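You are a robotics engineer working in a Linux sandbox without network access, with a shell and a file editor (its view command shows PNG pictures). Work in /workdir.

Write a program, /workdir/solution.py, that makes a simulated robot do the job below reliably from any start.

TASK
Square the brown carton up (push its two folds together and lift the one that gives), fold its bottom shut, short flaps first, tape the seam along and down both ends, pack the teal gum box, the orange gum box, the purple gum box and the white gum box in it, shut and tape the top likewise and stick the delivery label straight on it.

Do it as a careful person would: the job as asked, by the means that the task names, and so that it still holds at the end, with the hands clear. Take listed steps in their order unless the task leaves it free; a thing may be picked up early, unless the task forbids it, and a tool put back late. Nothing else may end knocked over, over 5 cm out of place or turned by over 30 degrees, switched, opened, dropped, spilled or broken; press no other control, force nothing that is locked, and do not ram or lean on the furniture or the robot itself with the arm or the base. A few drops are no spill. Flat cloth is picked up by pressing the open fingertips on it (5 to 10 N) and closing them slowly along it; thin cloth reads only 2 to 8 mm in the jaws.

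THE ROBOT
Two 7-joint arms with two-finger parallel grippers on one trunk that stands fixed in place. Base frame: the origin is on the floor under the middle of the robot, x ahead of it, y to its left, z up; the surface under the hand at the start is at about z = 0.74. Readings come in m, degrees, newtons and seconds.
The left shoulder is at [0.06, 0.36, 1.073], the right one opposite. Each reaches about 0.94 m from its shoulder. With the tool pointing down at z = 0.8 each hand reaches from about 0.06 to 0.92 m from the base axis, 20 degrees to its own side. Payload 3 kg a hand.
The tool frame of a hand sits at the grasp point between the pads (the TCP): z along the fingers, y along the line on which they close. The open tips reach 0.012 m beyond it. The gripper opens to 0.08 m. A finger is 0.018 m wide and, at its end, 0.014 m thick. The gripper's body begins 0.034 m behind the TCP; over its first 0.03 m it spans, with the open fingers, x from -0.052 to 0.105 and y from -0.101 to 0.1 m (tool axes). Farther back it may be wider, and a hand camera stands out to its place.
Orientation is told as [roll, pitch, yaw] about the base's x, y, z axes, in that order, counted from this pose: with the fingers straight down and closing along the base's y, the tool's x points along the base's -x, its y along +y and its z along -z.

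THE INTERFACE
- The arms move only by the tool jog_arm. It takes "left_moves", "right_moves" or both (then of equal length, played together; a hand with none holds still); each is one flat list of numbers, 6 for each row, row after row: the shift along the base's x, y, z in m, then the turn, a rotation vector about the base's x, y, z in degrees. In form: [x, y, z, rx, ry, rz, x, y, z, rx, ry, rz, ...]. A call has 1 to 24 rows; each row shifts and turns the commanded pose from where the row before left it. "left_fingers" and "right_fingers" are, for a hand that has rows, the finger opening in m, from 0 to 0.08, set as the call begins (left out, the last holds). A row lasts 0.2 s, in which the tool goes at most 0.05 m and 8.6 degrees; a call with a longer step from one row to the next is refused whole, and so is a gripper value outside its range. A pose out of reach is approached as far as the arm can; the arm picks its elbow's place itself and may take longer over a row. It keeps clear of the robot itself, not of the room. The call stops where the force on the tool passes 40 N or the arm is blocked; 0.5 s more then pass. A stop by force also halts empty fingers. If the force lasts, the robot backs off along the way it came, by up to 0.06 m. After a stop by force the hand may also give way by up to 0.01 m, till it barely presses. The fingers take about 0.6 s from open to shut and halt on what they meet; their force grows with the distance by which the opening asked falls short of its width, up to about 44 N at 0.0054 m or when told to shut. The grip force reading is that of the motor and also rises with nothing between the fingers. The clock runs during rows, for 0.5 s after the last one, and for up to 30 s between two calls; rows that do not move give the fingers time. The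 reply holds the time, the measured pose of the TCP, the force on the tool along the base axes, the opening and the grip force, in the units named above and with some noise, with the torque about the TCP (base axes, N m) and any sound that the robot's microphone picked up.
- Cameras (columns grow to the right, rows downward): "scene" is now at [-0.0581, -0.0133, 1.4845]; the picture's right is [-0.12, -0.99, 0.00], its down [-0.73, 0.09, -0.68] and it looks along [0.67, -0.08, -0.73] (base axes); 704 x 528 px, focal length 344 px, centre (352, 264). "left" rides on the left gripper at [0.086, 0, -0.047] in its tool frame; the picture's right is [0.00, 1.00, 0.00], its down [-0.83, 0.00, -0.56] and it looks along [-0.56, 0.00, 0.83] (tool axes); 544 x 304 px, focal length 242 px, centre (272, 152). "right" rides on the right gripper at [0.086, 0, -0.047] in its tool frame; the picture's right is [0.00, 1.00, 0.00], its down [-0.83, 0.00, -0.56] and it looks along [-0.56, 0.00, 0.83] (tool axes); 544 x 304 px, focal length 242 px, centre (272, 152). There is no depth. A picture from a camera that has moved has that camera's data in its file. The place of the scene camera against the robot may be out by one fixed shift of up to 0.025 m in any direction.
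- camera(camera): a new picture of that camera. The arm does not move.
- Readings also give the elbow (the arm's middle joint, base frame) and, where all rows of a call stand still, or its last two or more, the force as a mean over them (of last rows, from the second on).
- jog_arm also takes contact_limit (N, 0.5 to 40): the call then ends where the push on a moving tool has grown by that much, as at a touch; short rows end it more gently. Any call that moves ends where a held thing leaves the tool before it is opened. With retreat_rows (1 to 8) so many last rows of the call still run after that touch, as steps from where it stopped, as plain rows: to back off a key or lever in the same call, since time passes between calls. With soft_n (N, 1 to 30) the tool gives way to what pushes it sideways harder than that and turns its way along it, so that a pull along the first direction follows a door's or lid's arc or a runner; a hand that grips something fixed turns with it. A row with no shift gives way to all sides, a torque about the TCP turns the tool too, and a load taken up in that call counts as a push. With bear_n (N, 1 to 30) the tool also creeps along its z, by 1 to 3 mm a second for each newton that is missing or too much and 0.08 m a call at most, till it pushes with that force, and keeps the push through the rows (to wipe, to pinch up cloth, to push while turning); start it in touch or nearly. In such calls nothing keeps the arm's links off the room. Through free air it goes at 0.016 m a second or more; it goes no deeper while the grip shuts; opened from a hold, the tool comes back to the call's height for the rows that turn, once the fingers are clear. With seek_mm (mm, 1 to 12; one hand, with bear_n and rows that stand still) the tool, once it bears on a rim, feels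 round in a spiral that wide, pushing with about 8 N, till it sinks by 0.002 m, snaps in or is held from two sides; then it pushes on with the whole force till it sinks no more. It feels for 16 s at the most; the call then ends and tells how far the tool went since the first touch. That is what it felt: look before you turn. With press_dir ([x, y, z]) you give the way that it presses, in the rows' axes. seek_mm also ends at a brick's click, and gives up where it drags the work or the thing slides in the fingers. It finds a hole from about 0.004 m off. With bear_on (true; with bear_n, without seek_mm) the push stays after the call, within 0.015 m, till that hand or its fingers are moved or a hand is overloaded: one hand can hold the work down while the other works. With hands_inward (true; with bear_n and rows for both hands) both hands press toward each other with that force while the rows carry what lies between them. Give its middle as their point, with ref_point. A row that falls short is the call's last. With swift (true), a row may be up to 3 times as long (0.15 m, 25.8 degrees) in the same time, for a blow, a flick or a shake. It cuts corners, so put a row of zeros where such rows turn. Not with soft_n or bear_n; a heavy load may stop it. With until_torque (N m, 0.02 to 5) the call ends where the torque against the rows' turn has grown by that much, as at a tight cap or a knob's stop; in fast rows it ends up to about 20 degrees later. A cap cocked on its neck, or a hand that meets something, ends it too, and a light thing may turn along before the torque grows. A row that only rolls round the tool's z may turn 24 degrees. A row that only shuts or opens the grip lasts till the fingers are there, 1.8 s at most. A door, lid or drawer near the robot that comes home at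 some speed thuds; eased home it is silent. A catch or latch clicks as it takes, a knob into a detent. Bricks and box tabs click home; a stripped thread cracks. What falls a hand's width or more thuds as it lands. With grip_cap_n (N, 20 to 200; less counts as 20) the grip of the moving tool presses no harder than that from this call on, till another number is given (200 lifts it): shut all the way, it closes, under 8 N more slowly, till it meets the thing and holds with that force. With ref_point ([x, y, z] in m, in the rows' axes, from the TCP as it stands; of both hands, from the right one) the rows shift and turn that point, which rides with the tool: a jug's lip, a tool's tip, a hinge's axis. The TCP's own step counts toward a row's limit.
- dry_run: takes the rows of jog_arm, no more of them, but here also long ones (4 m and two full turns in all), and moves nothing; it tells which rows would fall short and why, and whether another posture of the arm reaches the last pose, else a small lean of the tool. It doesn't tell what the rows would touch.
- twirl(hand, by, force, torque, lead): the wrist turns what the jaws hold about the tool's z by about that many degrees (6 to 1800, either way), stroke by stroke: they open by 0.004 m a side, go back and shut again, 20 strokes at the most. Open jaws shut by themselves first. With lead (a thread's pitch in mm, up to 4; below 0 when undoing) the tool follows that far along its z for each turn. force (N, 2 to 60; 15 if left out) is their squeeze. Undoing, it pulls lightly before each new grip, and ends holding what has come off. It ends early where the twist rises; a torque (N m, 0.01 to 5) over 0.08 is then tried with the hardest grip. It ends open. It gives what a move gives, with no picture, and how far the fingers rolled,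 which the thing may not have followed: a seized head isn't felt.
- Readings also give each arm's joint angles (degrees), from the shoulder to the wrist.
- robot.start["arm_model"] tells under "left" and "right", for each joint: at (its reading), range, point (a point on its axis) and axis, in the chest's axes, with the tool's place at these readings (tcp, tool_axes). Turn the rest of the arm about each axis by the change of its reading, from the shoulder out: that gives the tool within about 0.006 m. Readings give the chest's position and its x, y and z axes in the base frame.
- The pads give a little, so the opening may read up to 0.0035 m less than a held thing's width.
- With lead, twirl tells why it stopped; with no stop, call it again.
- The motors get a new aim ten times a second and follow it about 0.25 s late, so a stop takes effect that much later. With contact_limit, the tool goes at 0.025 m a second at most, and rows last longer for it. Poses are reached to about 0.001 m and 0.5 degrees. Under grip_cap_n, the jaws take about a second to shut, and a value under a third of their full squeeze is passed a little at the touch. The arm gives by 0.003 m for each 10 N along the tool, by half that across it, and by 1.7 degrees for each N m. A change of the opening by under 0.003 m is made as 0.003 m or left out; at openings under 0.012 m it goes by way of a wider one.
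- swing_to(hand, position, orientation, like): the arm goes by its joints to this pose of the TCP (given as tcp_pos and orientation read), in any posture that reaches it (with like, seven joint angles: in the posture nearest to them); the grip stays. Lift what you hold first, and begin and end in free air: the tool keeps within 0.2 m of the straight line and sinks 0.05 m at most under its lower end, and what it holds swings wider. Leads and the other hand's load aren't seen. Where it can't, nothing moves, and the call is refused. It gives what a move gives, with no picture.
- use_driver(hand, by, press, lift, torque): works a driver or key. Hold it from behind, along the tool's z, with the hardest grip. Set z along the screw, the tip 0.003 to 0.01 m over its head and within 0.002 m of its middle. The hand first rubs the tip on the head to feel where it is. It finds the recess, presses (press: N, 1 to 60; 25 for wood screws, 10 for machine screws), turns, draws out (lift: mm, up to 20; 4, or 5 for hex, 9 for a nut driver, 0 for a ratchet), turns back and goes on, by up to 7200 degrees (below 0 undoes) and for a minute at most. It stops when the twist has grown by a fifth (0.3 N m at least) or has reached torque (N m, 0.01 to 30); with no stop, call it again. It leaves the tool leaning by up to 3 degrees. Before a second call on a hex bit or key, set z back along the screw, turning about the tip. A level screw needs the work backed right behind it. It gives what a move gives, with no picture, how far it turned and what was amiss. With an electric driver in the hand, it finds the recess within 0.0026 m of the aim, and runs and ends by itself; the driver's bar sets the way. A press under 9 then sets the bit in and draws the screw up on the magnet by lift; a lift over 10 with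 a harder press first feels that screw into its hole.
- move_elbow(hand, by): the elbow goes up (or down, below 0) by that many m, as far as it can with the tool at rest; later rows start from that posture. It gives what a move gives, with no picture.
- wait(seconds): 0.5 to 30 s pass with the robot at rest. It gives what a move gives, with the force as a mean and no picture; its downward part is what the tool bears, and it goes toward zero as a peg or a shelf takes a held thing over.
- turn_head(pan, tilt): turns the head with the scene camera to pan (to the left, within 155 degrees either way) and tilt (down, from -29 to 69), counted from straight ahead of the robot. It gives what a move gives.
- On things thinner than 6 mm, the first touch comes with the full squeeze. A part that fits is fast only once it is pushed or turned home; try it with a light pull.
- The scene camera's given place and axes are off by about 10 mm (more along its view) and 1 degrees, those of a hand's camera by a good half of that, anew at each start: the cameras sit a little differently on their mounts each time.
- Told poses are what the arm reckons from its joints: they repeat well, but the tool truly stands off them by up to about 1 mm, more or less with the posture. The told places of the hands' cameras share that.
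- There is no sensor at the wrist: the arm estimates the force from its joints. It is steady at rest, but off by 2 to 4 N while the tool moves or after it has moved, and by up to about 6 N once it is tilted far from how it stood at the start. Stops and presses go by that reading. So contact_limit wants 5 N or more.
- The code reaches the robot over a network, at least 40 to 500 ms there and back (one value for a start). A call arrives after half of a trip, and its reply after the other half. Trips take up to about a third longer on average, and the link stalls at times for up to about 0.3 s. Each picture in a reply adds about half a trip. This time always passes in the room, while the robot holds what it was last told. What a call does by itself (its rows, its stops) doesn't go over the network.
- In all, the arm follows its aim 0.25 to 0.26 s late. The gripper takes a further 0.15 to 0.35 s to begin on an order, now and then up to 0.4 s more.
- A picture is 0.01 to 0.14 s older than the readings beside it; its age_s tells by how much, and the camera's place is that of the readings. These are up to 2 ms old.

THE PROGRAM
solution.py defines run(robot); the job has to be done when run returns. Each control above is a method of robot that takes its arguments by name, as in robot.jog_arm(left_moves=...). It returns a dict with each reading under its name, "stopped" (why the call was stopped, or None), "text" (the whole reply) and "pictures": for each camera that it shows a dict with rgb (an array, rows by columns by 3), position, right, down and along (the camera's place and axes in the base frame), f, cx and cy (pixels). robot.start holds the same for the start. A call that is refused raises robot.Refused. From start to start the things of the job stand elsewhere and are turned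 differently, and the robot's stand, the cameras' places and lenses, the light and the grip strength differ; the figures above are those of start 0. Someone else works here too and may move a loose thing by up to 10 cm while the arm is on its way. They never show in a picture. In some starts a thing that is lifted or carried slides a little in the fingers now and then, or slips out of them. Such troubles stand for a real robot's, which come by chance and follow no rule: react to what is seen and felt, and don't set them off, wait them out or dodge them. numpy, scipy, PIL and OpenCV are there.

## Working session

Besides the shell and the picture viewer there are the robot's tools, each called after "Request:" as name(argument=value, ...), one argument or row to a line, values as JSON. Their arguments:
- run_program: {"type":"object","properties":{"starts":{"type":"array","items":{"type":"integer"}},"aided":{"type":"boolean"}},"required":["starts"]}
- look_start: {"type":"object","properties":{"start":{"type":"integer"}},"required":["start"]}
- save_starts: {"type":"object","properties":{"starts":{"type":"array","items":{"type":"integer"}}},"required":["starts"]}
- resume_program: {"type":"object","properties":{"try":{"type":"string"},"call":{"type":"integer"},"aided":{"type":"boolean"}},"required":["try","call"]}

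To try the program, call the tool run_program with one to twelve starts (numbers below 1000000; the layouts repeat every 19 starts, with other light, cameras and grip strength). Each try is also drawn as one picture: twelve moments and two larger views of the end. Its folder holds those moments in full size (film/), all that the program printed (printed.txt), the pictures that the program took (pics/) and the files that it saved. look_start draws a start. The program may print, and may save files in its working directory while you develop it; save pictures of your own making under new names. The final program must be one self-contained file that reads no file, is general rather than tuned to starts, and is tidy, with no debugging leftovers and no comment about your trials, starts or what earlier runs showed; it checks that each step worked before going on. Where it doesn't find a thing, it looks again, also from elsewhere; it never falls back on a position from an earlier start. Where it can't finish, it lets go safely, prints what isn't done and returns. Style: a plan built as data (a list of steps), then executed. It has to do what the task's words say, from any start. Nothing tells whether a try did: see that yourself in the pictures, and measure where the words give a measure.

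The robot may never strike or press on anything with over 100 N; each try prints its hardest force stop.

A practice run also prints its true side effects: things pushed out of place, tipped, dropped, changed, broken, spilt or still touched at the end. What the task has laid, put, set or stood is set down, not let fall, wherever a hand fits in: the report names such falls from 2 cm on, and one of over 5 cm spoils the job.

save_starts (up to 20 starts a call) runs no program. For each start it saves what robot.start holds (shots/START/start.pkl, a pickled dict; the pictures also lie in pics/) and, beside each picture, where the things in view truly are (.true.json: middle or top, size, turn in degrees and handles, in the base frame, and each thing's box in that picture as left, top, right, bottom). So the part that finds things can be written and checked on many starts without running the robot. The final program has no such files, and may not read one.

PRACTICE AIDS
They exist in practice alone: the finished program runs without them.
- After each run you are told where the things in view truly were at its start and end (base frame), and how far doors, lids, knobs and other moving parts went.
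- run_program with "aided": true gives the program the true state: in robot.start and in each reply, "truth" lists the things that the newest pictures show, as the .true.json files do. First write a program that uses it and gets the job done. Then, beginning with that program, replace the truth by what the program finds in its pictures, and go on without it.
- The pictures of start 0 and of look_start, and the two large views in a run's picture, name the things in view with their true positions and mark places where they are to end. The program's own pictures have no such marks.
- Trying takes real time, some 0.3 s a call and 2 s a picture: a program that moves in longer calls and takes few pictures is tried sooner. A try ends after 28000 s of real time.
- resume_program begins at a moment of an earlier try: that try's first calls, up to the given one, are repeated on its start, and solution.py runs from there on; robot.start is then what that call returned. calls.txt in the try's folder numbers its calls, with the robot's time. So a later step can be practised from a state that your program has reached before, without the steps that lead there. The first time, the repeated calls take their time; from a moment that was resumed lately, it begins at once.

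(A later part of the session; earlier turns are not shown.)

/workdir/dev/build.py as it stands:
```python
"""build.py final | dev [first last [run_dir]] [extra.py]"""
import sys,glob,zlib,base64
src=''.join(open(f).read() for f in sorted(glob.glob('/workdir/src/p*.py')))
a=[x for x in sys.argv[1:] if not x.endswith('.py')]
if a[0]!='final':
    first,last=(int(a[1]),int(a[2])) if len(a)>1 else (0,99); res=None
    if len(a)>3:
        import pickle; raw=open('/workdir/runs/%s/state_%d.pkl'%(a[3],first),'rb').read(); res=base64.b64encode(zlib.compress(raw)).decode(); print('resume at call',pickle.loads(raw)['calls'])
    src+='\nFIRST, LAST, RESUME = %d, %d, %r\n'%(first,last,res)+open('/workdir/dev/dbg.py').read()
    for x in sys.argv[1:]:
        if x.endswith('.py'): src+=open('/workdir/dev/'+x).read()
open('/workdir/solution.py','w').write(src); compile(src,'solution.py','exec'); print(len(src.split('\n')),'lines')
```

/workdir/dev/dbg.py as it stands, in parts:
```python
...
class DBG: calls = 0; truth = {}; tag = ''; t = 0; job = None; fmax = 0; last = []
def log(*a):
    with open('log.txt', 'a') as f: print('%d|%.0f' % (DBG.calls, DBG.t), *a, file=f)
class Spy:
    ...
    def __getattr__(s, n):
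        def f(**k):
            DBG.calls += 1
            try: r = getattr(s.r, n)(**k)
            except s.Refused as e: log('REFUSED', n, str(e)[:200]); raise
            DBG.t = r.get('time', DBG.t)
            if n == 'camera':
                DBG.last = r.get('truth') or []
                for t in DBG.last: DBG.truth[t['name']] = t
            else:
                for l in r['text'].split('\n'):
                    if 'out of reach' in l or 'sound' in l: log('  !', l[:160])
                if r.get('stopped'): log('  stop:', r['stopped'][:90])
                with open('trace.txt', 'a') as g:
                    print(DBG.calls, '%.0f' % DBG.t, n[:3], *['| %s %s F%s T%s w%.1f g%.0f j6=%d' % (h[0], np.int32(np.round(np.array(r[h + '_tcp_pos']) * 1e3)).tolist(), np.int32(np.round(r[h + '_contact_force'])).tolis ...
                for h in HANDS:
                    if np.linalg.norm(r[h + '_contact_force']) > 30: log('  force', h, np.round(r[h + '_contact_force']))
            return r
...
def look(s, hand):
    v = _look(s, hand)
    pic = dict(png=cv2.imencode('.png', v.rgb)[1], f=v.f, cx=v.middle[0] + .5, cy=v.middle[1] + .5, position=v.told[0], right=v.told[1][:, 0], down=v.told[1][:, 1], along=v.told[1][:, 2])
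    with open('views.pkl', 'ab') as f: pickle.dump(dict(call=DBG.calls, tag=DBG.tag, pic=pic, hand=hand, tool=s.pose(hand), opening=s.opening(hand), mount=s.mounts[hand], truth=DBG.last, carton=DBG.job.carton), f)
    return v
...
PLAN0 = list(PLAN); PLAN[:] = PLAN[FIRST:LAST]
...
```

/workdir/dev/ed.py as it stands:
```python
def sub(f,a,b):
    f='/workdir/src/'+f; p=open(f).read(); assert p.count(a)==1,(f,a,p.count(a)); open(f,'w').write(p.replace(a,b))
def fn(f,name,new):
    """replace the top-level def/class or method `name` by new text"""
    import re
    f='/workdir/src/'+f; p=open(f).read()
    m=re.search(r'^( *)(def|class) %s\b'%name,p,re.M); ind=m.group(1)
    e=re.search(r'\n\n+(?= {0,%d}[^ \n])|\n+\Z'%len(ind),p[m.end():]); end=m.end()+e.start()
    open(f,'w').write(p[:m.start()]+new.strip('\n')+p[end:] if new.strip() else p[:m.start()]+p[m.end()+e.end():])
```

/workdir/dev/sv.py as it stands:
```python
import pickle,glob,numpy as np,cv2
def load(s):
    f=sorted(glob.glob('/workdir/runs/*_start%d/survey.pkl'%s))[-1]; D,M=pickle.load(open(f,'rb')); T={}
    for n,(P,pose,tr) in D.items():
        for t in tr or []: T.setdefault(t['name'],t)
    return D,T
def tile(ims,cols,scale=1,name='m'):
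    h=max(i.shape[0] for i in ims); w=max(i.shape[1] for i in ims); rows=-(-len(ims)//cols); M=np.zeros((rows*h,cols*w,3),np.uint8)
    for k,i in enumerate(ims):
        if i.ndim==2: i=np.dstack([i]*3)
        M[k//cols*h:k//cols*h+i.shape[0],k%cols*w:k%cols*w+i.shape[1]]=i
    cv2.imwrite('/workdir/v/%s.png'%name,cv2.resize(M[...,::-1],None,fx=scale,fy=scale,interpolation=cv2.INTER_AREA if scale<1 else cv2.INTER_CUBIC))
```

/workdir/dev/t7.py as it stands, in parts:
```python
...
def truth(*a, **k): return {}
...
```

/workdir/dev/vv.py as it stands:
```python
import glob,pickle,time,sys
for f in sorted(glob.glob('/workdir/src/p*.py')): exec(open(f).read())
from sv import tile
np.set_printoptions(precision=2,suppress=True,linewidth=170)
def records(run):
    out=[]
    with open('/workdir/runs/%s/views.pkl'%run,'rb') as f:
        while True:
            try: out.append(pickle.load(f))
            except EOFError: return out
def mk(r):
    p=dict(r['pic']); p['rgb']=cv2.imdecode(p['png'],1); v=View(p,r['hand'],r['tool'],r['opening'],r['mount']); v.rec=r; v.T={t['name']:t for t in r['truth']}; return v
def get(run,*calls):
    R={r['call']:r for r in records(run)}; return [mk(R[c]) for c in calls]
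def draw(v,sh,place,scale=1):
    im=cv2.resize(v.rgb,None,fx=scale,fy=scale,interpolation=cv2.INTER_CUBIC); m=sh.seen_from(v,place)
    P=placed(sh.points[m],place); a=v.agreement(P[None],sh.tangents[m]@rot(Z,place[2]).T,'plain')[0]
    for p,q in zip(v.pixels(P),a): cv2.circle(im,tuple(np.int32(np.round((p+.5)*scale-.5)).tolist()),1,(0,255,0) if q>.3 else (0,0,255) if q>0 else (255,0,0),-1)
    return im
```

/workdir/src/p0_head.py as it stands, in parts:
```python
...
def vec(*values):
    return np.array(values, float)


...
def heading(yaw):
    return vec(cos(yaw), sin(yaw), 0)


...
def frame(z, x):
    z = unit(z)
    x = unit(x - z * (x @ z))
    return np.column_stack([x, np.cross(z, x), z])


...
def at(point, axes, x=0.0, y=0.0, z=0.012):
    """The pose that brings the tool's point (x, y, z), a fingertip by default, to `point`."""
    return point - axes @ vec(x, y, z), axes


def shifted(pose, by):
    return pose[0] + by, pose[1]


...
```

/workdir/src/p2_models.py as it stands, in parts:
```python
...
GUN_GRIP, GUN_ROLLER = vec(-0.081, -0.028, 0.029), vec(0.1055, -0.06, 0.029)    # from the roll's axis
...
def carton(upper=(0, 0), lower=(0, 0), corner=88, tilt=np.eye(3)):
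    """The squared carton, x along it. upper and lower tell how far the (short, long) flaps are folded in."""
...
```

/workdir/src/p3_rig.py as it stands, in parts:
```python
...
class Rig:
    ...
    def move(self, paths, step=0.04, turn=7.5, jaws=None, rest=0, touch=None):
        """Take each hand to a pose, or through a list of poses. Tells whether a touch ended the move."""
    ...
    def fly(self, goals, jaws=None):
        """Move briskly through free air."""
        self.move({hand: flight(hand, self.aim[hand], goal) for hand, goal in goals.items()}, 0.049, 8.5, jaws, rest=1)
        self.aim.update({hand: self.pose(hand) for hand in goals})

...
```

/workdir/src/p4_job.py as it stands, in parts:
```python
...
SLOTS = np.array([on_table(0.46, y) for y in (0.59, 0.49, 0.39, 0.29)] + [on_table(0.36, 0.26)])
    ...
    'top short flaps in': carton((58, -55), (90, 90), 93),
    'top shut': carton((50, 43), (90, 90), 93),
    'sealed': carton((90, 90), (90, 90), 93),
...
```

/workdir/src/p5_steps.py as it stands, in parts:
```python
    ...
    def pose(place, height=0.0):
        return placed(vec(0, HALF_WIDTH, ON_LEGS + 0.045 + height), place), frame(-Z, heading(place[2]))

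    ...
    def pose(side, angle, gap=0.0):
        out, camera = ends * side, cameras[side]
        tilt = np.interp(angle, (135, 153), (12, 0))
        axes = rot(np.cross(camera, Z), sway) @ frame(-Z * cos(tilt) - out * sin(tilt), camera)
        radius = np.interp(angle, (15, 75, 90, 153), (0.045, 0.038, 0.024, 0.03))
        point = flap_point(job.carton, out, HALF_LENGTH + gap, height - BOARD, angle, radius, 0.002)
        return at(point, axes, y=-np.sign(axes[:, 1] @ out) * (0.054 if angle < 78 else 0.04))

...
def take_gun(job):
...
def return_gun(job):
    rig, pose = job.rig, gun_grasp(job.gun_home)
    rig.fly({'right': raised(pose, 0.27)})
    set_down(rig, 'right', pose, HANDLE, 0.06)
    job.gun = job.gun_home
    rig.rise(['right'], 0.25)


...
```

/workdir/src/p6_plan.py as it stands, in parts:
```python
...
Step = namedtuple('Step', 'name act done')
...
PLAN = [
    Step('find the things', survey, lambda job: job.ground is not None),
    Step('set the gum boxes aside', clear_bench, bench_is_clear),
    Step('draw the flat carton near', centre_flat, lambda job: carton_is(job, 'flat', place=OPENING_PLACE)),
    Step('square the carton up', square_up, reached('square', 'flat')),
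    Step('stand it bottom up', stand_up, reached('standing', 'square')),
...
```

```bash
cd /workdir/dev; python3 - <<'E'
from ed import *
sub('p4_job.py',"'top shut': carton((50, 43), (90, 90), 93),","'top shut': carton((88, 47), (90, 90), 93),")
p=open('dbg.py').read()
p=p.replace("""                for t in DBG.last: DBG.truth[t['name']] = t
""","""                for t in DBG.last:
                    o = DBG.truth.get(t['name'])
                    if o and ('gum' in t['name'] or 'gun' in t['name']) and 'centre' in t:
                        d = np.subtract(t['centre'], o['centre']) * 1e3
                        if np.linalg.norm(d) > 3 and t['centre'][2] < .775 and o['centre'][2] < .775 and (np.linalg.norm(d) < 130 or t['tilt'] or np.hypot(*(SLOTS[:, :2] - t['centre'][:2]).T).min() > .006): log('   moved', t['name'], d, '->', t['centre'], t['yaw'], t['tilt'])
                    if 'gun' in t['name'] and t['centre'][2] > .8:
                        P, A = DBG.job.rig.pose('right'); log('   gun in hand', (np.array(t['centre']) - P) @ A * 1e3, (np.array(t['handles'][0]) - P) @ A * 1e3, t['tilt'])
                    DBG.truth[t['name']] = t
""")
open('dbg.py','w').write(p)
E
cat > x1.py <<'E'
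def guntest(job):
    rig = job.rig
    for k in range(2):
        take_gun(job); rig.look('right')
        across = heading(95)
        p = at(vec(.55, -.3, 1.03), frame(across, Z), *((GUN_ROLLER - GUN_GRIP) * (-1, 1, -1)))
        rig.fly({'right': p}); rig.look('right')
        if k == 0: rig.look('left')
        rig.move({'right': shifted(p, -X * .1)}, 0.008); rig.look('right')
        return_gun(job); rig.look('right')
    job.tested = True
PLAN.append(Step('gun test', guntest, lambda job: hasattr(job, 'tested'))); PLAN0.append(PLAN[-1])
E
python3 build.py dev 0 2 x1.py
```

```text
1511 lines
```

Request:
run_program(
  starts=[4,15,16,18,9,1],
  aided=true,
)

```text
start 4: the program ran to its end; ended at 300 s after 151 calls; force stops 0; side effects: none; picture: runs/044_start4/film.png
truly, at the start (base frame, m): brown carton middle [0.622, -0.096, 0.742], turned -106.0 degrees; teal gum box middle [0.517, 0.108, 0.758], turned 154.0 degrees; brown carton inside top [0.581, -0.084, 0.806], turned -106.0 degrees; orange gum box middle [0.676, 0.205, 0.758], turned -84.0 degrees; purple gum box middle [0.789, 0.27, 0.758], turned -179.0 degrees; white gum box middle [0.729, 0.065, 0.758], turned -96.0 degrees; delivery label middle [0.799, 0.151, 0.815], turned -91.0 degrees; brown carton back top flap middle [0.663, -0.238, 0.75], turned to 0.0 degrees (shut 90.0, open 0.0); brown carton back wall middle [0.587, -0.215, 0.75], turned to 178.0 degrees (shut 90.0, open 0.0); white lead middle [0.641, 0.38, 0.743]; brown carton back bottom flap middle [0.51, -0.193, 0.75], turned to 0.0 degrees (shut 90.0, open 0.0); red tape gun middle [0.695, -0.445, 0.769], turned 9.0 degrees; brown carton front top flap middle [0.699, -0.118, 0.742], turned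 to 0.0 degrees (shut 90.0, open 0.0); brown carton left top flap middle [0.704, -0.086, 0.748], turned to 0.0 degrees (shut 90.0, open 0.0); brown carton left wall middle [0.631, -0.064, 0.748], turned to 2.0 degrees (shut 90.0, open 0.0); brown carton front bottom flap middle [0.545, -0.073, 0.742], turned to 0.0 degrees (shut 90.0, open 0.0)
truly, at the end (base frame, m): teal gum box middle [0.461, 0.488, 0.758], turned -180.0 degrees; brown carton inside top [0.581, -0.084, 0.806], turned -106.0 degrees; orange gum box middle [0.461, 0.591, 0.758], turned -180.0 degrees; purple gum box middle [0.46, 0.29, 0.762], turned 180.0 degrees; white gum box middle [0.461, 0.389, 0.758], turned 180.0 degrees; delivery label middle [0.799, 0.151, 0.815], turned -91.0 degrees; brown carton back bottom flap middle [0.51, -0.193, 0.75], turned to 0.0 degrees (shut 90.0, open 0.0); brown carton front bottom flap middle [0.545, -0.073, 0.742], turned to 0.0 degrees (shut 90.0, open 0.0); brown carton left bottom flap middle [0.558, -0.043, 0.748], turned to 0.0 degrees (shut 90.0, open 0.0); brown carton back wall middle [0.587, -0.215, 0.75], turned to 178.0 degrees (shut 90.0, open 0.0); brown carton left wall middle [0.631, -0.064, 0.748], turned to 2.0 degrees (shut 90.0, open 0.0); brown carton back top flap middle [0.663, -0.238, 0.75], turned to 0.0 degrees (shut 90.0, open 0.0)
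truly, parts that move: brown carton back top flap turns from 90 (shut) to 0 (open) degrees: 0 at the start, 0 to 0 on the way, 0 at the end; brown carton back wall turns from 90 (shut) to 0 (open) degrees: 178 at the start, 178 to 178 on the way, 178 at the end; brown carton back bottom flap turns from 90 (shut) to 0 (open) degrees: 0 at the start, 0 to 0 on the way, 0 at the end; brown carton front top flap turns from 90 (shut) to 0 (open) degrees: 0 at the start, 0 to 0 on the way, 0 at the end; brown carton left top flap turns from 90 (shut) to 0 (open) degrees: 0 at the start, 0 to 0 on the way, 0 at the end; brown carton left wall turns from 90 (shut) to 0 (open) degrees: 2 at the start, 2 to 2 on the way, 2 at the end; brown carton front bottom flap turns from 90 (shut) to 0 (open) degrees: 0 at the start, 0 to 0 on the way, 0 at the end; brown carton left bottom flap turns from 90 (shut) to 0 (open) degrees: 0 at the start, 0 to 0 on the way, 0 at the end
gun test: stopped in row 4 (right hand): the held thing left the tool; the commanded pose is now the measured one
The carton is packed, taped and labelled.

start 15: the program ran to its end; ended at 296 s after 149 calls; force stops 0; side effects: none; picture: runs/044_start15/film.png
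truly, at the start (base frame, m): brown carton middle [0.537, -0.195, 0.742], turned -132.0 degrees; teal gum box middle [0.627, 0.037, 0.758], turned -77.0 degrees; brown carton inside top [0.505, -0.166, 0.806], turned -132.0 degrees; orange gum box middle [0.447, 0.019, 0.758], turned -176.0 degrees; purple gum box middle [0.721, -0.071, 0.758], turned -13.0 degrees; white gum box middle [0.684, 0.129, 0.758], turned -41.0 degrees; delivery label middle [0.758, 0.083, 0.815], turned -91.0 degrees; brown carton back top flap middle [0.513, -0.341, 0.75], turned to 0.0 degrees (shut 90.0, open 0.0); brown carton back wall middle [0.453, -0.287, 0.75], turned to 178.0 degrees (shut 90.0, open 0.0); brown carton front top flap middle [0.596, -0.248, 0.742], turned to 0.0 degrees (shut 90.0, open 0.0); brown carton left top flap middle [0.615, -0.221, 0.748], turned to 0.0 degrees (shut 90.0, open 0.0); brown carton left wall middle [0.559, -0.17, 0.748], turned to 2.0 degrees (shut 90.0, open 0.0); brown carton back bottom flap middle [0.394, -0.234, 0.75], turned to 0.0 degrees (shut 90.0, open 0.0); white lead middle [0.591, 0.28, 0.743]; brown carton front bottom flap middle [0.477, -0.141, 0.742], turned to 0.0 degrees (shut 90.0, open 0.0); brown carton left bottom flap middle [0.502, -0.119, 0.748], turned to 0.0 degrees (shut 90.0, open 0.0)
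truly, at the end (base frame, m): teal gum box middle [0.46, 0.588, 0.758], turned 179.0 degrees; brown carton inside top [0.505, -0.166, 0.806], turned -132.0 degrees; orange gum box middle [0.46, 0.489, 0.758], turned 180.0 degrees; purple gum box middle [0.461, 0.289, 0.762], turned -171.0 degrees; white gum box middle [0.46, 0.389, 0.758], turned -90.0 degrees; delivery label middle [0.758, 0.083, 0.815], turned -91.0 degrees; brown carton left bottom flap middle [0.502, -0.119, 0.748], turned to 0.0 degrees (shut 90.0, open 0.0); brown carton front bottom flap middle [0.477, -0.141, 0.742], turned to 0.0 degrees (shut 90.0, open 0.0); brown carton back bottom flap middle [0.394, -0.234, 0.75], turned to 0.0 degrees (shut 90.0, open 0.0); brown carton left wall middle [0.559, -0.17, 0.748], turned to 2.0 degrees (shut 90.0, open 0.0); brown carton back wall middle [0.453, -0.287, 0.75], turned to 178.0 degrees (shut 90.0, open 0.0); brown carton left top flap middle [0.615, -0.221, 0.748], turned to 0.0 degrees (shut 90.0, open 0.0); brown carton front top flap middle [0.596, -0.248, 0.742], turned to 0.0 degrees (shut 90.0, open 0.0); brown carton back top flap middle [0.513, -0.341, 0.75], turned to 0.0 degrees (shut 90.0, open 0.0); white lead middle [0.591, 0.28, 0.743]
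truly, parts that move: brown carton back top flap turns from 90 (shut) to 0 (open) degrees: 0 at the start, 0 to 0 on the way, 0 at the end; brown carton back wall turns from 90 (shut) to 0 (open) degrees: 178 at the start, 178 to 178 on the way, 178 at the end; brown carton front top flap turns from 90 (shut) to 0 (open) degrees: 0 at the start, 0 to 0 on the way, 0 at the end; brown carton left top flap turns from 90 (shut) to 0 (open) degrees: 0 at the start, 0 to 0 on the way, 0 at the end; brown carton left wall turns from 90 (shut) to 0 (open) degrees: 2 at the start, 2 to 2 on the way, 2 at the end; brown carton back bottom flap turns from 90 (shut) to 0 (open) degrees: 0 at the start, 0 to 0 on the way, 0 at the end; brown carton front bottom flap turns from 90 (shut) to 0 (open) degrees: 0 at the start, 0 to 0 on the way, 0 at the end; brown carton left bottom flap turns from 90 (shut) to 0 (open) degrees: 0 at the start, 0 to 0 on the way, 0 at the end
set the gum boxes aside: the grip is not as wide as it should be
The carton is packed, taped and labelled.

start 16: the program ran to its end; ended at 226 s after 112 calls; force stops 0; side effects: none; picture: runs/044_start16/film.png
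truly, at the start (base frame, m): brown carton middle [0.63, -0.23, 0.742], turned -131.0 degrees; teal gum box middle [0.632, -0.036, 0.758], turned 142.0 degrees; brown carton inside top [0.599, -0.202, 0.806], turned -131.0 degrees; orange gum box middle [0.473, -0.06, 0.758], turned -27.0 degrees; purple gum box middle [0.784, -0.092, 0.758], turned 39.0 degrees; white gum box middle [0.63, 0.096, 0.758], turned 113.0 degrees; delivery label middle [0.771, 0.043, 0.815], turned -91.0 degrees; brown carton back wall middle [0.548, -0.324, 0.75], turned to 178.0 degrees (shut 90.0, open 0.0); brown carton back top flap middle [0.609, -0.377, 0.75], turned to 0.0 degrees (shut 90.0, open 0.0); brown carton back bottom flap middle [0.488, -0.272, 0.75], turned to 0.0 degrees (shut 90.0, open 0.0); brown carton front top flap middle [0.691, -0.282, 0.742], turned to 0.0 degrees (shut 90.0, open 0.0); white lead middle [0.641, 0.28, 0.743]; brown carton front bottom flap middle [0.57, -0.177, 0.742], turned to 0.0 degrees (shut 90.0, open 0.0); brown carton left wall middle [0.652, -0.205, 0.748], turned to 2.0 degrees (shut 90.0, open 0.0); red tape gun middle [0.66, -0.544, 0.769], turned -4.0 degrees; brown carton left top flap middle [0.709, -0.255, 0.748], turned to 0.0 degrees (shut 90.0, open 0.0)
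truly, at the end (base frame, m): teal gum box middle [0.46, 0.489, 0.758], turned 0.0 degrees; brown carton inside top [0.599, -0.202, 0.806], turned -131.0 degrees; orange gum box middle [0.46, 0.389, 0.758], turned 0.0 degrees; purple gum box middle [0.46, 0.289, 0.758], turned 89.0 degrees; white gum box middle [0.46, 0.591, 0.758], turned 0.0 degrees; delivery label middle [0.771, 0.043, 0.815], turned -91.0 degrees; brown carton back bottom flap middle [0.488, -0.272, 0.75], turned to 0.0 degrees (shut 90.0, open 0.0); brown carton front bottom flap middle [0.57, -0.177, 0.742], turned to 0.0 degrees (shut 90.0, open 0.0); brown carton left bottom flap middle [0.594, -0.155, 0.748], turned to 0.0 degrees (shut 90.0, open 0.0); brown carton back wall middle [0.548, -0.324, 0.75], turned to 178.0 degrees (shut 90.0, open 0.0); brown carton left wall middle [0.652, -0.205, 0.748], turned to 2.0 degrees (shut 90.0, open 0.0)
truly, parts that move: brown carton back wall turns from 90 (shut) to 0 (open) degrees: 178 at the start, 178 to 178 on the way, 178 at the end; brown carton back top flap turns from 90 (shut) to 0 (open) degrees: 0 at the start, 0 to 0 on the way, 0 at the end; brown carton back bottom flap turns from 90 (shut) to 0 (open) degrees: 0 at the start, 0 to 0 on the way, 0 at the end; brown carton front top flap turns from 90 (shut) to 0 (open) degrees: 0 at the start, 0 to 0 on the way, 0 at the end; brown carton front bottom flap turns from 90 (shut) to 0 (open) degrees: 0 at the start, 0 to 0 on the way, 0 at the end; brown carton left wall turns from 90 (shut) to 0 (open) degrees: 2 at the start, 2 to 2 on the way, 2 at the end; brown carton left top flap turns from 90 (shut) to 0 (open) degrees: 0 at the start, 0 to 0 on the way, 0 at the end; brown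 carton left bottom flap turns from 90 (shut) to 0 (open) degrees: 0 at the start, 0 to 0 on the way, 0 at the end
The carton is packed, taped and labelled.

start 18: the program ran to its end; ended at 239 s after 128 calls; force stops 0; side effects: none; picture: runs/044_start18/film.png
truly, at the start (base frame, m): brown carton middle [0.66, -0.2, 0.742], turned -89.0 degrees; teal gum box middle [0.751, 0.148, 0.758], turned 80.0 degrees; brown carton inside top [0.618, -0.201, 0.806], turned -89.0 degrees; orange gum box middle [0.617, 0.149, 0.758], turned 44.0 degrees; purple gum box middle [0.609, 0.054, 0.758], turned 10.0 degrees; white gum box middle [0.477, -0.003, 0.758], turned -16.0 degrees; delivery label middle [0.735, 0.013, 0.815], turned -83.0 degrees; brown carton back bottom flap middle [0.583, -0.327, 0.75], turned to 0.0 degrees (shut 90.0, open 0.0); white lead middle [0.641, 0.28, 0.743]; brown carton front bottom flap middle [0.58, -0.202, 0.742], turned to 0.0 degrees (shut 90.0, open 0.0); brown carton back wall middle [0.663, -0.325, 0.75], turned to 178.0 degrees (shut 90.0, open 0.0); brown carton left bottom flap middle [0.583, -0.17, 0.748], turned to 0.0 degrees (shut 90.0, open 0.0); white plug middle [0.759, 0.232, 0.746], turned -90.0 degrees; brown carton left wall middle [0.659, -0.168, 0.748], turned to 2.0 degrees (shut 90.0, open 0.0); white plug middle [0.759, 0.328, 0.746], turned -90.0 degrees; brown carton back top flap middle [0.743, -0.323, 0.75], turned to 0.0 degrees (shut 90.0, open 0.0)
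truly, at the end (base frame, m): brown carton middle [0.66, -0.2, 0.742], turned -89.0 degrees; teal gum box middle [0.46, 0.29, 0.758], turned 0.0 degrees; brown carton inside top [0.618, -0.201, 0.806], turned -89.0 degrees; orange gum box middle [0.461, 0.589, 0.758], turned 0.0 degrees; purple gum box middle [0.46, 0.391, 0.758], turned -90.0 degrees; white gum box middle [0.46, 0.491, 0.758], turned 0.0 degrees; delivery label middle [0.735, 0.013, 0.815], turned -83.0 degrees; brown carton left bottom flap middle [0.583, -0.17, 0.748], turned to 0.0 degrees (shut 90.0, open 0.0); brown carton front bottom flap middle [0.58, -0.202, 0.742], turned to 0.0 degrees (shut 90.0, open 0.0); brown carton left wall middle [0.659, -0.168, 0.748], turned to 2.0 degrees (shut 90.0, open 0.0); brown carton back bottom flap middle [0.583, -0.327, 0.75], turned to 0.0 degrees (shut 90.0, open 0.0)
truly, parts that move: brown carton back bottom flap turns from 90 (shut) to 0 (open) degrees: 0 at the start, 0 to 0 on the way, 0 at the end; brown carton front bottom flap turns from 90 (shut) to 0 (open) degrees: 0 at the start, 0 to 0 on the way, 0 at the end; brown carton back wall turns from 90 (shut) to 0 (open) degrees: 178 at the start, 178 to 178 on the way, 178 at the end; brown carton left bottom flap turns from 90 (shut) to 0 (open) degrees: 0 at the start, 0 to 0 on the way, 0 at the end; brown carton left wall turns from 90 (shut) to 0 (open) degrees: 2 at the start, 2 to 2 on the way, 2 at the end; brown carton back top flap turns from 90 (shut) to 0 (open) degrees: 0 at the start, 0 to 0 on the way, 0 at the end; brown carton front top flap turns from 90 (shut) to 0 (open) degrees: 0 at the start, 0 to 0 on the way, 0 at the end; brown carton right bottom flap turns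 from 90 (shut) to 0 (open) degrees: -0 at the start, -0 to -0 on the way, -0 at the end
The carton is packed, taped and labelled.

start 9: the program ran to its end; ended at 282 s after 146 calls; force stops 0; side effects: none; picture: runs/044_start9/film.png
truly, at the start (base frame, m): teal gum box middle [0.691, 0.133, 0.758], turned -77.0 degrees; brown carton inside top [0.726, -0.16, 0.806], turned 151.0 degrees; orange gum box middle [0.641, 0.238, 0.758], turned 3.0 degrees; purple gum box middle [0.718, 0.045, 0.758], turned 126.0 degrees; white gum box middle [0.792, 0.189, 0.758], turned 115.0 degrees; delivery label middle [0.89, 0.16, 0.815], turned -63.0 degrees; brown carton back top flap middle [0.557, -0.207, 0.75], turned to 0.0 degrees (shut 90.0, open 0.0); brown carton back wall middle [0.596, -0.137, 0.75], turned to 178.0 degrees (shut 90.0, open 0.0); brown carton right bottom flap middle [0.604, -0.054, 0.744], turned to -0.0 degrees (shut 90.0, open 0.0); brown carton back bottom flap middle [0.635, -0.066, 0.75], turned to 0.0 degrees (shut 90.0, open 0.0); brown carton front top flap middle [0.667, -0.267, 0.742], turned to 0.0 degrees (shut 90.0, open 0.0); brown carton left top flap middle [0.697, -0.279, 0.748], turned to 0.0 degrees (shut 90.0, open 0.0); brown carton left wall middle [0.734, -0.212, 0.748], turned to 2.0 degrees (shut 90.0, open 0.0); white lead middle [0.691, 0.38, 0.743]; brown carton front bottom flap middle [0.744, -0.127, 0.742], turned to 0.0 degrees (shut 90.0, open 0.0); red tape gun middle [0.672, -0.393, 0.769], turned -6.0 degrees
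truly, at the end (base frame, m): teal gum box middle [0.46, 0.592, 0.758], turned 180.0 degrees; brown carton inside top [0.726, -0.16, 0.806], turned 151.0 degrees; orange gum box middle [0.459, 0.491, 0.758], turned 0.0 degrees; purple gum box middle [0.461, 0.391, 0.758], turned 0.0 degrees; white gum box middle [0.46, 0.291, 0.758], turned 0.0 degrees; delivery label middle [0.89, 0.16, 0.815], turned -63.0 degrees; brown carton back top flap middle [0.557, -0.207, 0.75], turned to 0.0 degrees (shut 90.0, open 0.0); brown carton right wall middle [0.567, -0.121, 0.744], turned to 2.0 degrees (shut 90.0, open 0.0); brown carton back wall middle [0.596, -0.137, 0.75], turned to 178.0 degrees (shut 90.0, open 0.0); brown carton back bottom flap middle [0.635, -0.066, 0.75], turned to 0.0 degrees (shut 90.0, open 0.0)
truly, parts that move: brown carton back top flap turns from 90 (shut) to 0 (open) degrees: 0 at the start, 0 to 0 on the way, 0 at the end; brown carton back wall turns from 90 (shut) to 0 (open) degrees: 178 at the start, 178 to 178 on the way, 178 at the end; brown carton right bottom flap turns from 90 (shut) to 0 (open) degrees: -0 at the start, -0 to -0 on the way, -0 at the end; brown carton back bottom flap turns from 90 (shut) to 0 (open) degrees: 0 at the start, 0 to 0 on the way, 0 at the end; brown carton front top flap turns from 90 (shut) to 0 (open) degrees: 0 at the start, 0 to 0 on the way, 0 at the end; brown carton left top flap turns from 90 (shut) to 0 (open) degrees: 0 at the start, 0 to 0 on the way, 0 at the end; brown carton left wall turns from 90 (shut) to 0 (open) degrees: 2 at the start, 2 to 2 on the way, 2 at the end; brown carton front bottom flap turns from 90 (shut) to 0 (open) degrees: 0 at the start, 0 to 0 on the way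, 0 at the end
set the gum boxes aside: stopped in row 4 (left hand): the held thing left the tool; the commanded pose is now the measured one
set the gum boxes aside: stopped in row 14 (left hand): the held thing left the tool; the commanded pose is now the measured one
The carton is packed, taped and labelled.

start 1: the program ran to its end; ended at 228 s after 111 calls; force stops 0; side effects: none; picture: runs/044_start1/film.png
truly, at the start (base frame, m): brown carton middle [0.737, -0.069, 0.742], turned -105.0 degrees; teal gum box middle [0.686, 0.171, 0.758], turned 138.0 degrees; brown carton inside top [0.697, -0.058, 0.806], turned -105.0 degrees; orange gum box middle [0.575, 0.024, 0.758], turned 177.0 degrees; purple gum box middle [0.804, 0.109, 0.758], turned -92.0 degrees; white gum box middle [0.53, 0.203, 0.758], turned 27.0 degrees; delivery label middle [0.881, 0.177, 0.815], turned -82.0 degrees; brown carton back bottom flap middle [0.627, -0.168, 0.75], turned to 0.0 degrees (shut 90.0, open 0.0); brown carton back wall middle [0.704, -0.189, 0.75], turned to 178.0 degrees (shut 90.0, open 0.0); brown carton front bottom flap middle [0.66, -0.048, 0.742], turned to 0.0 degrees (shut 90.0, open 0.0); brown carton left bottom flap middle [0.672, -0.017, 0.748], turned to 0.0 degrees (shut 90.0, open 0.0); brown carton left wall middle [0.746, -0.037, 0.748], turned to 2.0 degrees (shut 90.0, open 0.0); brown carton back top flap middle [0.782, -0.211, 0.75], turned to 0.0 degrees (shut 90.0, open 0.0); red tape gun middle [0.652, -0.373, 0.769], turned -22.0 degrees; brown carton front top flap middle [0.815, -0.09, 0.742], turned to 0.0 degrees (shut 90.0, open 0.0); brown carton left top flap middle [0.819, -0.058, 0.748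], turned to 0.0 degrees (shut 90.0, open 0.0)
truly, at the end (base frame, m): teal gum box middle [0.46, 0.391, 0.758], turned 0.0 degrees; brown carton inside top [0.697, -0.058, 0.806], turned -105.0 degrees; orange gum box middle [0.46, 0.49, 0.758], turned 180.0 degrees; purple gum box middle [0.46, 0.29, 0.758], turned 180.0 degrees; white gum box middle [0.46, 0.59, 0.758], turned 0.0 degrees; delivery label middle [0.881, 0.177, 0.815], turned -82.0 degrees; brown carton back bottom flap middle [0.627, -0.168, 0.75], turned to 0.0 degrees (shut 90.0, open 0.0)
truly, parts that move: brown carton back bottom flap turns from 90 (shut) to 0 (open) degrees: 0 at the start, 0 to 0 on the way, 0 at the end; brown carton back wall turns from 90 (shut) to 0 (open) degrees: 178 at the start, 178 to 178 on the way, 178 at the end; brown carton front bottom flap turns from 90 (shut) to 0 (open) degrees: 0 at the start, 0 to 0 on the way, 0 at the end; brown carton left bottom flap turns from 90 (shut) to 0 (open) degrees: 0 at the start, 0 to 0 on the way, 0 at the end; brown carton left wall turns from 90 (shut) to 0 (open) degrees: 2 at the start, 2 to 2 on the way, 2 at the end; brown carton back top flap turns from 90 (shut) to 0 (open) degrees: 0 at the start, 0 to 0 on the way, 0 at the end; brown carton front top flap turns from 90 (shut) to 0 (open) degrees: 0 at the start, 0 to 0 on the way, 0 at the end; brown carton left top flap turns from 90 (shut) to 0 (open) degrees: 0 at the start, 0 to 0 on the way, 0 at the end
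The carton is packed, taped and labelled.
```

```bash
cd /workdir/runs; for d in 044*; do echo "#### $d"; grep -v "seek.*err \[[-0-9. ]*\] tilt 0  $" $d/log.txt | grep -v "^[0-9|]*     " | cut -c1-150; done
```

```text
#### 044_start1
0|0 == 0 find the things
13|13 == 1 set the gum boxes aside
69|137 == 21 gun test
80|162    gun in hand [-43.4  17.3   0.2] [50.2  0.4  0.4] 1
82|167    gun in hand [-43.4  17.5   0.8] [50.7 -0.1  1.2] 90
83|167    gun in hand [-43.4  17.5   0.8] [50.7 -0.1  1.2] 90
85|170    gun in hand [-44.1  17.6   0.1] [49.9  0.5 -0.3] 90
100|202    gun in hand [-43.6  16.9   0.4] [50.3  0.2  0.1] 1
102|207    gun in hand [-44.1  16.6   1.1] [49.   0.4  0. ] 90
104|210    gun in hand [-43.6  17.5   1.9] [49.3  0.   1.1] 90
111|228 END cpu 21
#### 044_start15
0|0 == 0 find the things
13|13 == 1 set the gum boxes aside
19|49 TROUBLE the grip is not as wide as it should be
28|67    moved teal gum box [-45.  64.   0.] -> [0.582, 0.101, 0.758] -74.0 0
34|80    seek teal gum box [582, 101, 16] err [ 0.3  0.5 -0.1] tilt 0 SCAN 
92|185    moved purple gum box [-48.   2.   4.] -> [0.673, -0.069, 0.762] 5.0 90
94|188    seek purple gum box [673, -69, 83] err [ -0.1  -0.1 -12.1] tilt 90 SCAN (0.07, 0.036, 0.045)
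104|208   stop: stopped in row 7 (left hand): the force on the tool changed by as much as was asked; the c
107|212    moved purple gum box [-212.  358.    0.] -> [0.461, 0.289, 0.762] -171.0 90
108|213 == 21 gun test
118|232    gun in hand [-43.5  17.3   0.5] [49.7  0.4  0.3] 1
120|237    gun in hand [-44.1  17.5   0.4] [49.9 -0.6  0.1] 90
121|237    gun in hand [-44.1  17.5   0.4] [49.9 -0.6  0.1] 90
123|240    gun in hand [-44.   17.3   1.3] [50.   0.2  0.8] 90
138|271    gun in hand [-43.   17.9  -0.6] [50.3  0.4 -0.6] 1
140|276    gun in hand [-43.   17.5   0.7] [50.  -0.5  0.6] 90
142|280    gun in hand [-43.2  16.7   1. ] [50.8 -0.4  1.2] 90
149|296 END cpu 26
#### 044_start16
0|0 == 0 find the things
13|13 == 1 set the gum boxes aside
52|108   stop: stopped in row 7 (left hand): the force on the tool changed by as much as was asked; the c
70|140 == 21 gun test
81|162    gun in hand [-43.8  17.5   0.1] [49.2  0.6  0.1] 1
83|167    gun in hand [-44.5  17.2   0.3] [49.5  0.3  0. ] 90
84|167    gun in hand [-44.5  17.2   0.3] [49.5  0.3  0. ] 90
86|170    gun in hand [-44.2  17.7   0.4] [48.7  0.3  0.7] 90
101|201    gun in hand [-45.1  17.7  -0.2] [48.1  0.3 -0.3] 1
103|206    gun in hand [-45.8  17.5   0.2] [48.3 -0.1 -0.3] 90
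105|209    gun in hand [-45.1  17.4  -0. ] [47.9  0.3  0.5] 90
112|226 END cpu 21
#### 044_start18
0|0 == 0 find the things
13|12 == 1 set the gum boxes aside
71|132    moved teal gum box [-69.   0.   0.] -> [0.682, 0.148, 0.758] 80.0 0
73|135    seek teal gum box [682, 148, -11] err [-0.1  0.  -0.7] tilt 0 SCAN 
87|159 == 21 gun test
97|177    gun in hand [-45.1  16.9   1.1] [48.4 -0.5  0.7] 1
99|182    gun in hand [-45.1  17.    0.7] [48.   0.3 -0.3] 90
100|182    gun in hand [-45.1  17.    0.7] [48.   0.3 -0.3] 90
102|185    gun in hand [-44.6  17.5  -0.2] [49.4 -0.7 -0.4] 90
117|215    gun in hand [-45.3  17.    0.3] [48.7 -0.   0. ] 1
119|219    gun in hand [-44.7  17.2  -0. ] [48.4 -0.4 -0.5] 90
121|223    gun in hand [-45.2  17.5   0. ] [48.8  0.4 -0.4] 90
128|239 END cpu 22
#### 044_start4
0|0 == 0 find the things
13|14 == 1 set the gum boxes aside
71|142    moved purple gum box [-37.   0.   4.] -> [0.752, 0.27, 0.762] -1.0 90
73|145    seek purple gum box [759, 272, -89] err [6.5 2.  1.8] tilt 90 SCAN 
82|161    seek purple gum box [752, 270, 88] err [ 0.3  0.1 -0.5] tilt 90 SCAN (0.07, 0.036, 0.045)
95|185    moved purple gum box [-292.   20.    0.] -> [0.46, 0.29, 0.762] 180.0 90
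96|186 == 21 gun test
105|206   stop: stopped in row 4 (right hand): the held thing left the tool; the commanded pose is now the
105|206 TROUBLE stopped in row 4 (right hand): the held thing left the tool; the commanded pose is now the measured one
112|220    moved red tape gun [ -9. -10.   0.] -> [0.686, -0.455, 0.769] 9.0 0
120|234    gun in hand [-44.2  16.9   0.5] [49.1 -0.4  0.2] 1
122|239    gun in hand [-43.9  16.8  -0.2] [49.1  0.  -0. ] 90
123|239    gun in hand [-43.9  16.8  -0.2] [49.1  0.  -0. ] 90
125|243    gun in hand [-44.   17.4   0.3] [49.   0.3 -0.1] 90
140|274    gun in hand [-43.6  16.9   1.1] [50.4  0.2  0.9] 1
142|279    gun in hand [-44.6  17.9   0.4] [49.4  0.1  1.1] 90
144|283    gun in hand [-43.3  17.3   1.3] [49.7  0.2  0.8] 90
151|300 END cpu 25
#### 044_start9
0|0 == 0 find the things
13|12    seek carton [708, -199, 151]   
13|12 == 1 set the gum boxes aside
23|50   stop: stopped in row 7 (left hand): the force on the tool changed by as much as was asked; the c
62|121   stop: stopped in row 4 (left hand): the held thing left the tool; the commanded pose is now the 
62|121 TROUBLE stopped in row 4 (left hand): the held thing left the tool; the commanded pose is now the measured one
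72|139    moved white gum box [-6.  3.  0.] -> [0.786, 0.192, 0.758] 114.0 0
77|150   stop: stopped in row 14 (left hand): the held thing left the tool; the commanded pose is now the
77|150 TROUBLE stopped in row 14 (left hand): the held thing left the tool; the commanded pose is now the measured one
86|167    moved white gum box [-216.   65.    0.] -> [0.57, 0.257, 0.758] 39.0 0
92|178    seek white gum box [571, 256, -49] err [ 1.2 -1.2  2.4] tilt 0 SCAN 
105|199    moved white gum box [-110.   34.    0.] -> [0.46, 0.291, 0.758] 0.0 0
106|201 == 21 gun test
115|218    gun in hand [-44.5  16.5   0.3] [49.3 -0.7 -0.4] 1
117|223    gun in hand [-44.8  17.1   0.7] [48.2  0.1  0.5] 90
118|223    gun in hand [-44.8  17.1   0.7] [48.2  0.1  0.5] 90
120|227    gun in hand [-44.2  17.6   0.5] [48.7  0.2  0.7] 90
135|257    gun in hand [-44.4  17.2   0.8] [49.3 -0.4  0.4] 1
137|262    gun in hand [-44.7  16.7   0.2] [49.4 -0.1 -0.3] 90
139|265    gun in hand [-44.   17.3   0.5] [49.   0.3  0.9] 90
146|282 END cpu 19
```

```bash
cd /workdir/runs; awk '$1>=55 && $1<=80' 044_start9/trace.txt | sed -E 's/\| r .*//'; echo; awk '$1>=102 && $1<=108' 044_start4/trace.txt | sed -E 's/\| l [^|]*//'; echo;  awk '$1>=15 && $1<=22' 044_start15/trace.txt | sed -E 's/\| r .*//'
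```

```text
55 107 jog | l [460, 390, 1041] F[-1, 1, -1] T[-0.2, -0.1, -0.0] w66.7 g0 j6=58 
56 111 jog | l [761, 174, 1040] F[2, 0, -1] T[0.0, 0.2, -0.1] w66.7 g0 j6=61 
57 113 jog | l [761, 174, 900] F[0, 1, -1] T[-0.0, -0.0, -0.1] w66.7 g0 j6=49 
59 114 jog | l [793, 188, 836] F[0, 1, 1] T[-0.2, 0.0, -0.2] w66.7 g0 j6=46 
60 117 jog | l [793, 188, 775] F[0, 0, -2] T[0.0, -0.1, -0.0] w66.7 g0 j6=43 
61 119 jog | l [793, 189, 775] F[0, 0, -1] T[-0.0, -0.0, -0.0] w43.8 g37 j6=43 
62 121 jog | l [792, 189, 892] F[2, 0, 0] T[0.1, 0.2, -0.0] w0.0 g29 j6=51 
63 122 jog | l [792, 188, 892] F[2, 0, 0] T[-0.1, 0.2, 0.0] w11.9 g0 j6=51 
64 124 jog | l [792, 188, 892] F[2, 0, 0] T[-0.1, 0.2, 0.0] w11.9 g0 j6=51 
65 126 jog | l [786, 185, 921] F[0, 2, 0] T[-0.2, 0.0, -0.2] w11.9 g0 j6=53 
66 128 jog | l [785, 185, 1040] F[-1, 0, -4] T[0.1, -0.1, -0.1] w11.9 g0 j6=64 
67 131 jog | l [427, 141, 1118] F[0, 0, 1] T[-0.0, 0.0, 0.0] w80.0 g0 j6=77 
68 133 swi | l [427, 142, 1118] F[1, 0, -1] T[0.1, -0.1, -0.0] w80.0 g0 j6=66 
69 134 swi | l [427, 142, 1118] F[1, -1, -1] T[-0.0, -0.0, -0.0] w80.0 g0 j6=66 
70 138 jog | l [762, 174, 1039] F[0, 1, 0] T[-0.2, 0.1, -0.0] w67.0 g0 j6=53 
71 139 jog | l [762, 174, 901] F[0, 1, 0] T[-0.1, 0.1, -0.1] w67.0 g0 j6=38 
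73 140 jog | l [786, 190, 836] F[1, 0, -1] T[-0.1, 0.1, 0.1] w67.0 g0 j6=34 
74 144 jog | l [786, 191, 776] F[2, 2, -1] T[-0.1, 0.2, -0.1] w67.0 g0 j6=30 
75 146 jog | l [786, 191, 776] F[2, 1, -1] T[-0.1, 0.4, 0.0] w43.8 g38 j6=30 
76 147 jog | l [785, 191, 905] F[0, 1, -2] T[-0.0, 0.2, -0.2] w43.8 g37 j6=40 
77 150 jog | l [544, 264, 907] F[2, 1, 0] T[-0.2, 0.2, -0.0] w33.6 g0 j6=29 
78 152 jog | l [544, 264, 907] F[2, 1, 0] T[-0.2, 0.2, -0.1] w46.1 g0 j6=29 
79 154 jog | l [544, 264, 907] F[2, 1, 0] T[-0.2, 0.2, -0.1] w46.1 g0 j6=29 
80 156 jog | l [542, 269, 936] F[0, 0, -2] T[0.1, -0.1, -0.1] w46.1 g0 j6=34 

102 199 jog | r [655, -469, 830] F[2, 1, 1] T[-0.2, 0.3, 0.1] w60.1 g0 j6=35
103 202 jog | r [654, -469, 769] F[-1, 2, 0] T[-0.2, -0.1, 0.2] w60.1 g0 j6=29
104 205 jog | r [654, -469, 769] F[0, 2, 0] T[-0.2, -0.1, 0.1] w22.0 g30 j6=30
105 206 jog | r [654, -469, 867] F[0, 2, 1] T[-0.2, 0.0, 0.1] w0.0 g23 j6=39
106 208 jog | r [654, -469, 867] F[0, 2, 1] T[-0.2, 0.0, 0.1] w11.9 g0 j6=39
107 210 jog | r [654, -469, 897] F[1, 2, 1] T[-0.1, 0.1, 0.1] w11.9 g0 j6=42
108 212 jog | r [654, -470, 1040] F[0, 2, 1] T[-0.1, 0.1, 0.1] w11.9 g0 j6=60

15 41 jog | l [627, 38, 904] F[-1, 1, 0] T[-0.0, -0.1, 0.2] w67.0 g0 j6=47 
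17 43 jog | l [627, 38, 836] F[0, 1, -1] T[0.0, 0.1, 0.1] w67.0 g0 j6=40 
18 46 jog | l [627, 38, 775] F[1, 2, 0] T[-0.1, 0.1, 0.0] w67.0 g0 j6=34 
19 49 jog | l [627, 38, 776] F[1, 2, 0] T[-0.1, 0.1, -0.0] w0.0 g30 j6=34 
20 51 jog | l [627, 38, 776] F[2, 2, 0] T[-0.1, 0.1, -0.0] w12.0 g0 j6=34 
21 53 jog | l [627, 38, 776] F[1, 2, 0] T[-0.1, 0.1, -0.0] w12.0 g0 j6=34 
22 55 jog | l [627, 38, 805] F[0, 2, 0] T[-0.1, 0.0, 0.1] w12.0 g0 j6=37 
```

```bash
cd /workdir/dev; cat > q2.py <<'E'
exec(open('vv.py').read())
R=records('043_start3'); print([(r['call'],r['tag'],r['hand'][0]) for r in R if r['tag'] in (8,18,20)])
V=get('043_start3',213,214,411,412,481,482)
tile([v.rgb for v in V],2)
E
python3 q2.py; grep -n "def tile" -A8 sv.py
```

```text
[(154, 8, 'l'), (155, 8, 'r'), (158, 8, 'r'), (163, 8, 'l'), (210, 8, 'l'), (211, 8, 'r'), (213, 8, 'l'), (214, 8, 'r'), (353, 18, 'l'), (354, 18, 'r'), (358, 18, 'r'), (363, 18, 'l'), (408, 18, 'l'), (409, 18, 'r'), (411, 18, 'l'), (412, 18, 'r'), (433, 20, 'l'), (481, 20, 'l'), (482, 20, 'r')]
7:def tile(ims,cols,scale=1,name='m'):
8-    h=max(i.shape[0] for i in ims); w=max(i.shape[1] for i in ims); rows=-(-len(ims)//cols); M=np.zeros((rows*h,cols*w,3),np.uint8)
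9-    for k,i in enumerate(ims):
10-        if i.ndim==2: i=np.dstack([i]*3)
11-        M[k//cols*h:k//cols*h+i.shape[0],k%cols*w:k%cols*w+i.shape[1]]=i
12-    cv2.imwrite('/workdir/v/%s.png'%name,cv2.resize(M[...,::-1],None,fx=scale,fy=scale,interpolation=cv2.INTER_AREA if scale<1 else cv2.INTER_CUBIC))
```

View /workdir/v/m.png

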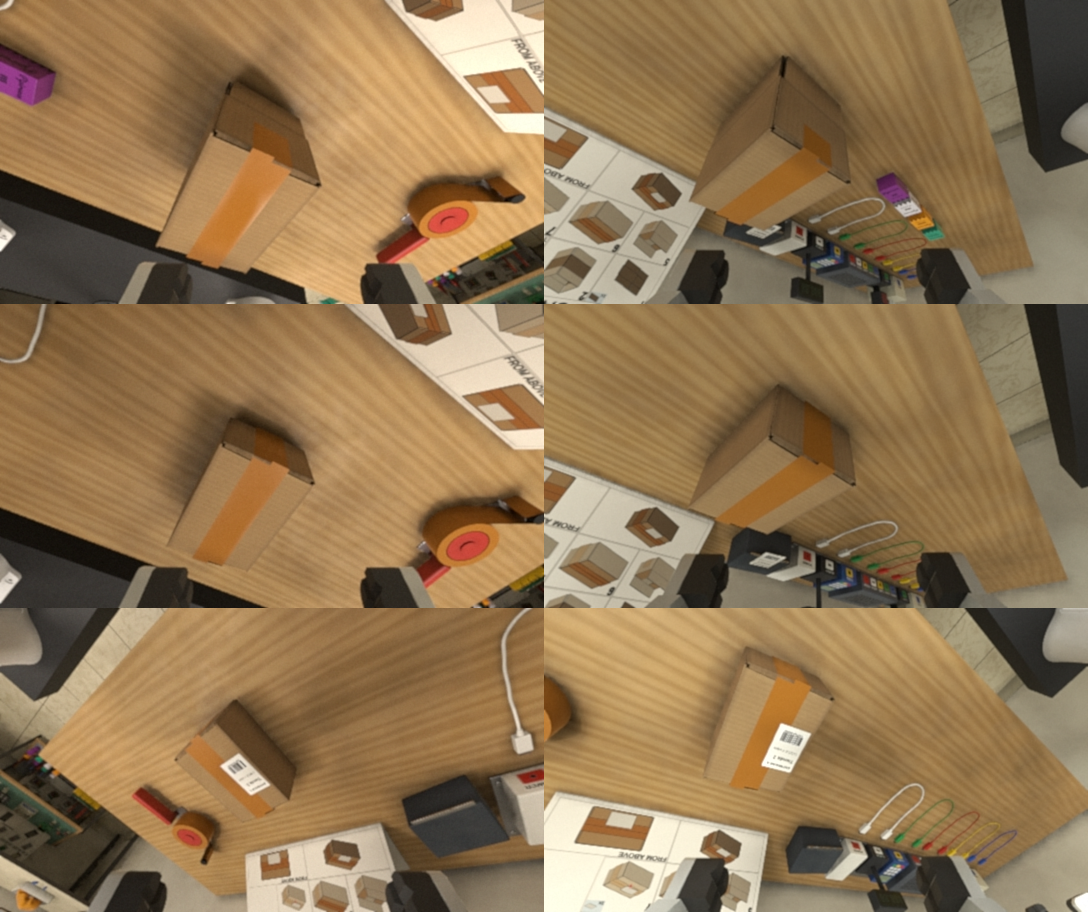

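```bash
cd /workdir/runs; ls 038*/pics 039*/pics | head -40; grep -h "gun\|red" 038*/log.txt 039*/log.txt | cut -c1-260 | tail -8
```

```text
038_start12/pics:
449_scene.json
449_scene.png
450_right.json
450_right.png
457_right.json
457_right.png
459_right.json
459_right.png
461_right.json
461_right.png
463_right.json
463_right.png
465_right.json
465_right.png
467_right.json
467_right.png

039_start12/pics:
470_right.json
470_right.png
475_right.json
475_right.png
477_right.json
477_right.png
479_right.json
479_right.png
482_right.json
482_right.png
484_right.json
484_right.png
486_right.json
486_right.png
```

```bash
cd /workdir/dev; python3 - <<'E'
import cv2,glob,numpy as np
from sv import tile
f=['../runs/038_start12/pics/449_scene.png','../runs/038_start12/pics/450_right.png','../runs/039_start12/pics/470_right.png']
ims=[cv2.imread(x)[...,::-1] for x in f]
ims[0]=cv2.resize(ims[0][200:400,380:704],None,fx=1.6,fy=1.5,interpolation=cv2.INTER_CUBIC)
exec(open('vv.py').read())
R=records('044_start1'); print([(r['call'],r['hand'][0]) for r in R if r['tag']==21])
V=get('044_start1',74,80,82,83)
tile([ims[0]]+[v.rgb for v in V],2)
E
```

```text
[(75, 'r'), (80, 'r'), (82, 'r'), (83, 'l'), (85, 'r'), (91, 'r'), (95, 'r'), (100, 'r'), (102, 'r'), (104, 'r'), (110, 'r')]Traceback (most recent call last):
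  File "<stdin>", line 8, in <module>
  File "<string>", line 14, in get
KeyError: 74
```

```bash
cd /workdir/dev; python3 - <<'E'
import cv2,glob,numpy as np
from sv import tile
im=cv2.imread('../runs/038_start12/pics/449_scene.png')[...,::-1]
exec(open('vv.py').read())
V=get('044_start1',75,80,82,83)
tile([cv2.resize(im,(544,408))[60:364],cv2.imread('../runs/039_start12/film/'+sorted(__import__('os').listdir('../runs/039_start12/film'))[-1])[130:434,160:704,::-1]]+[v.rgb for v in V],2)
E
```

```text
(no output)
```

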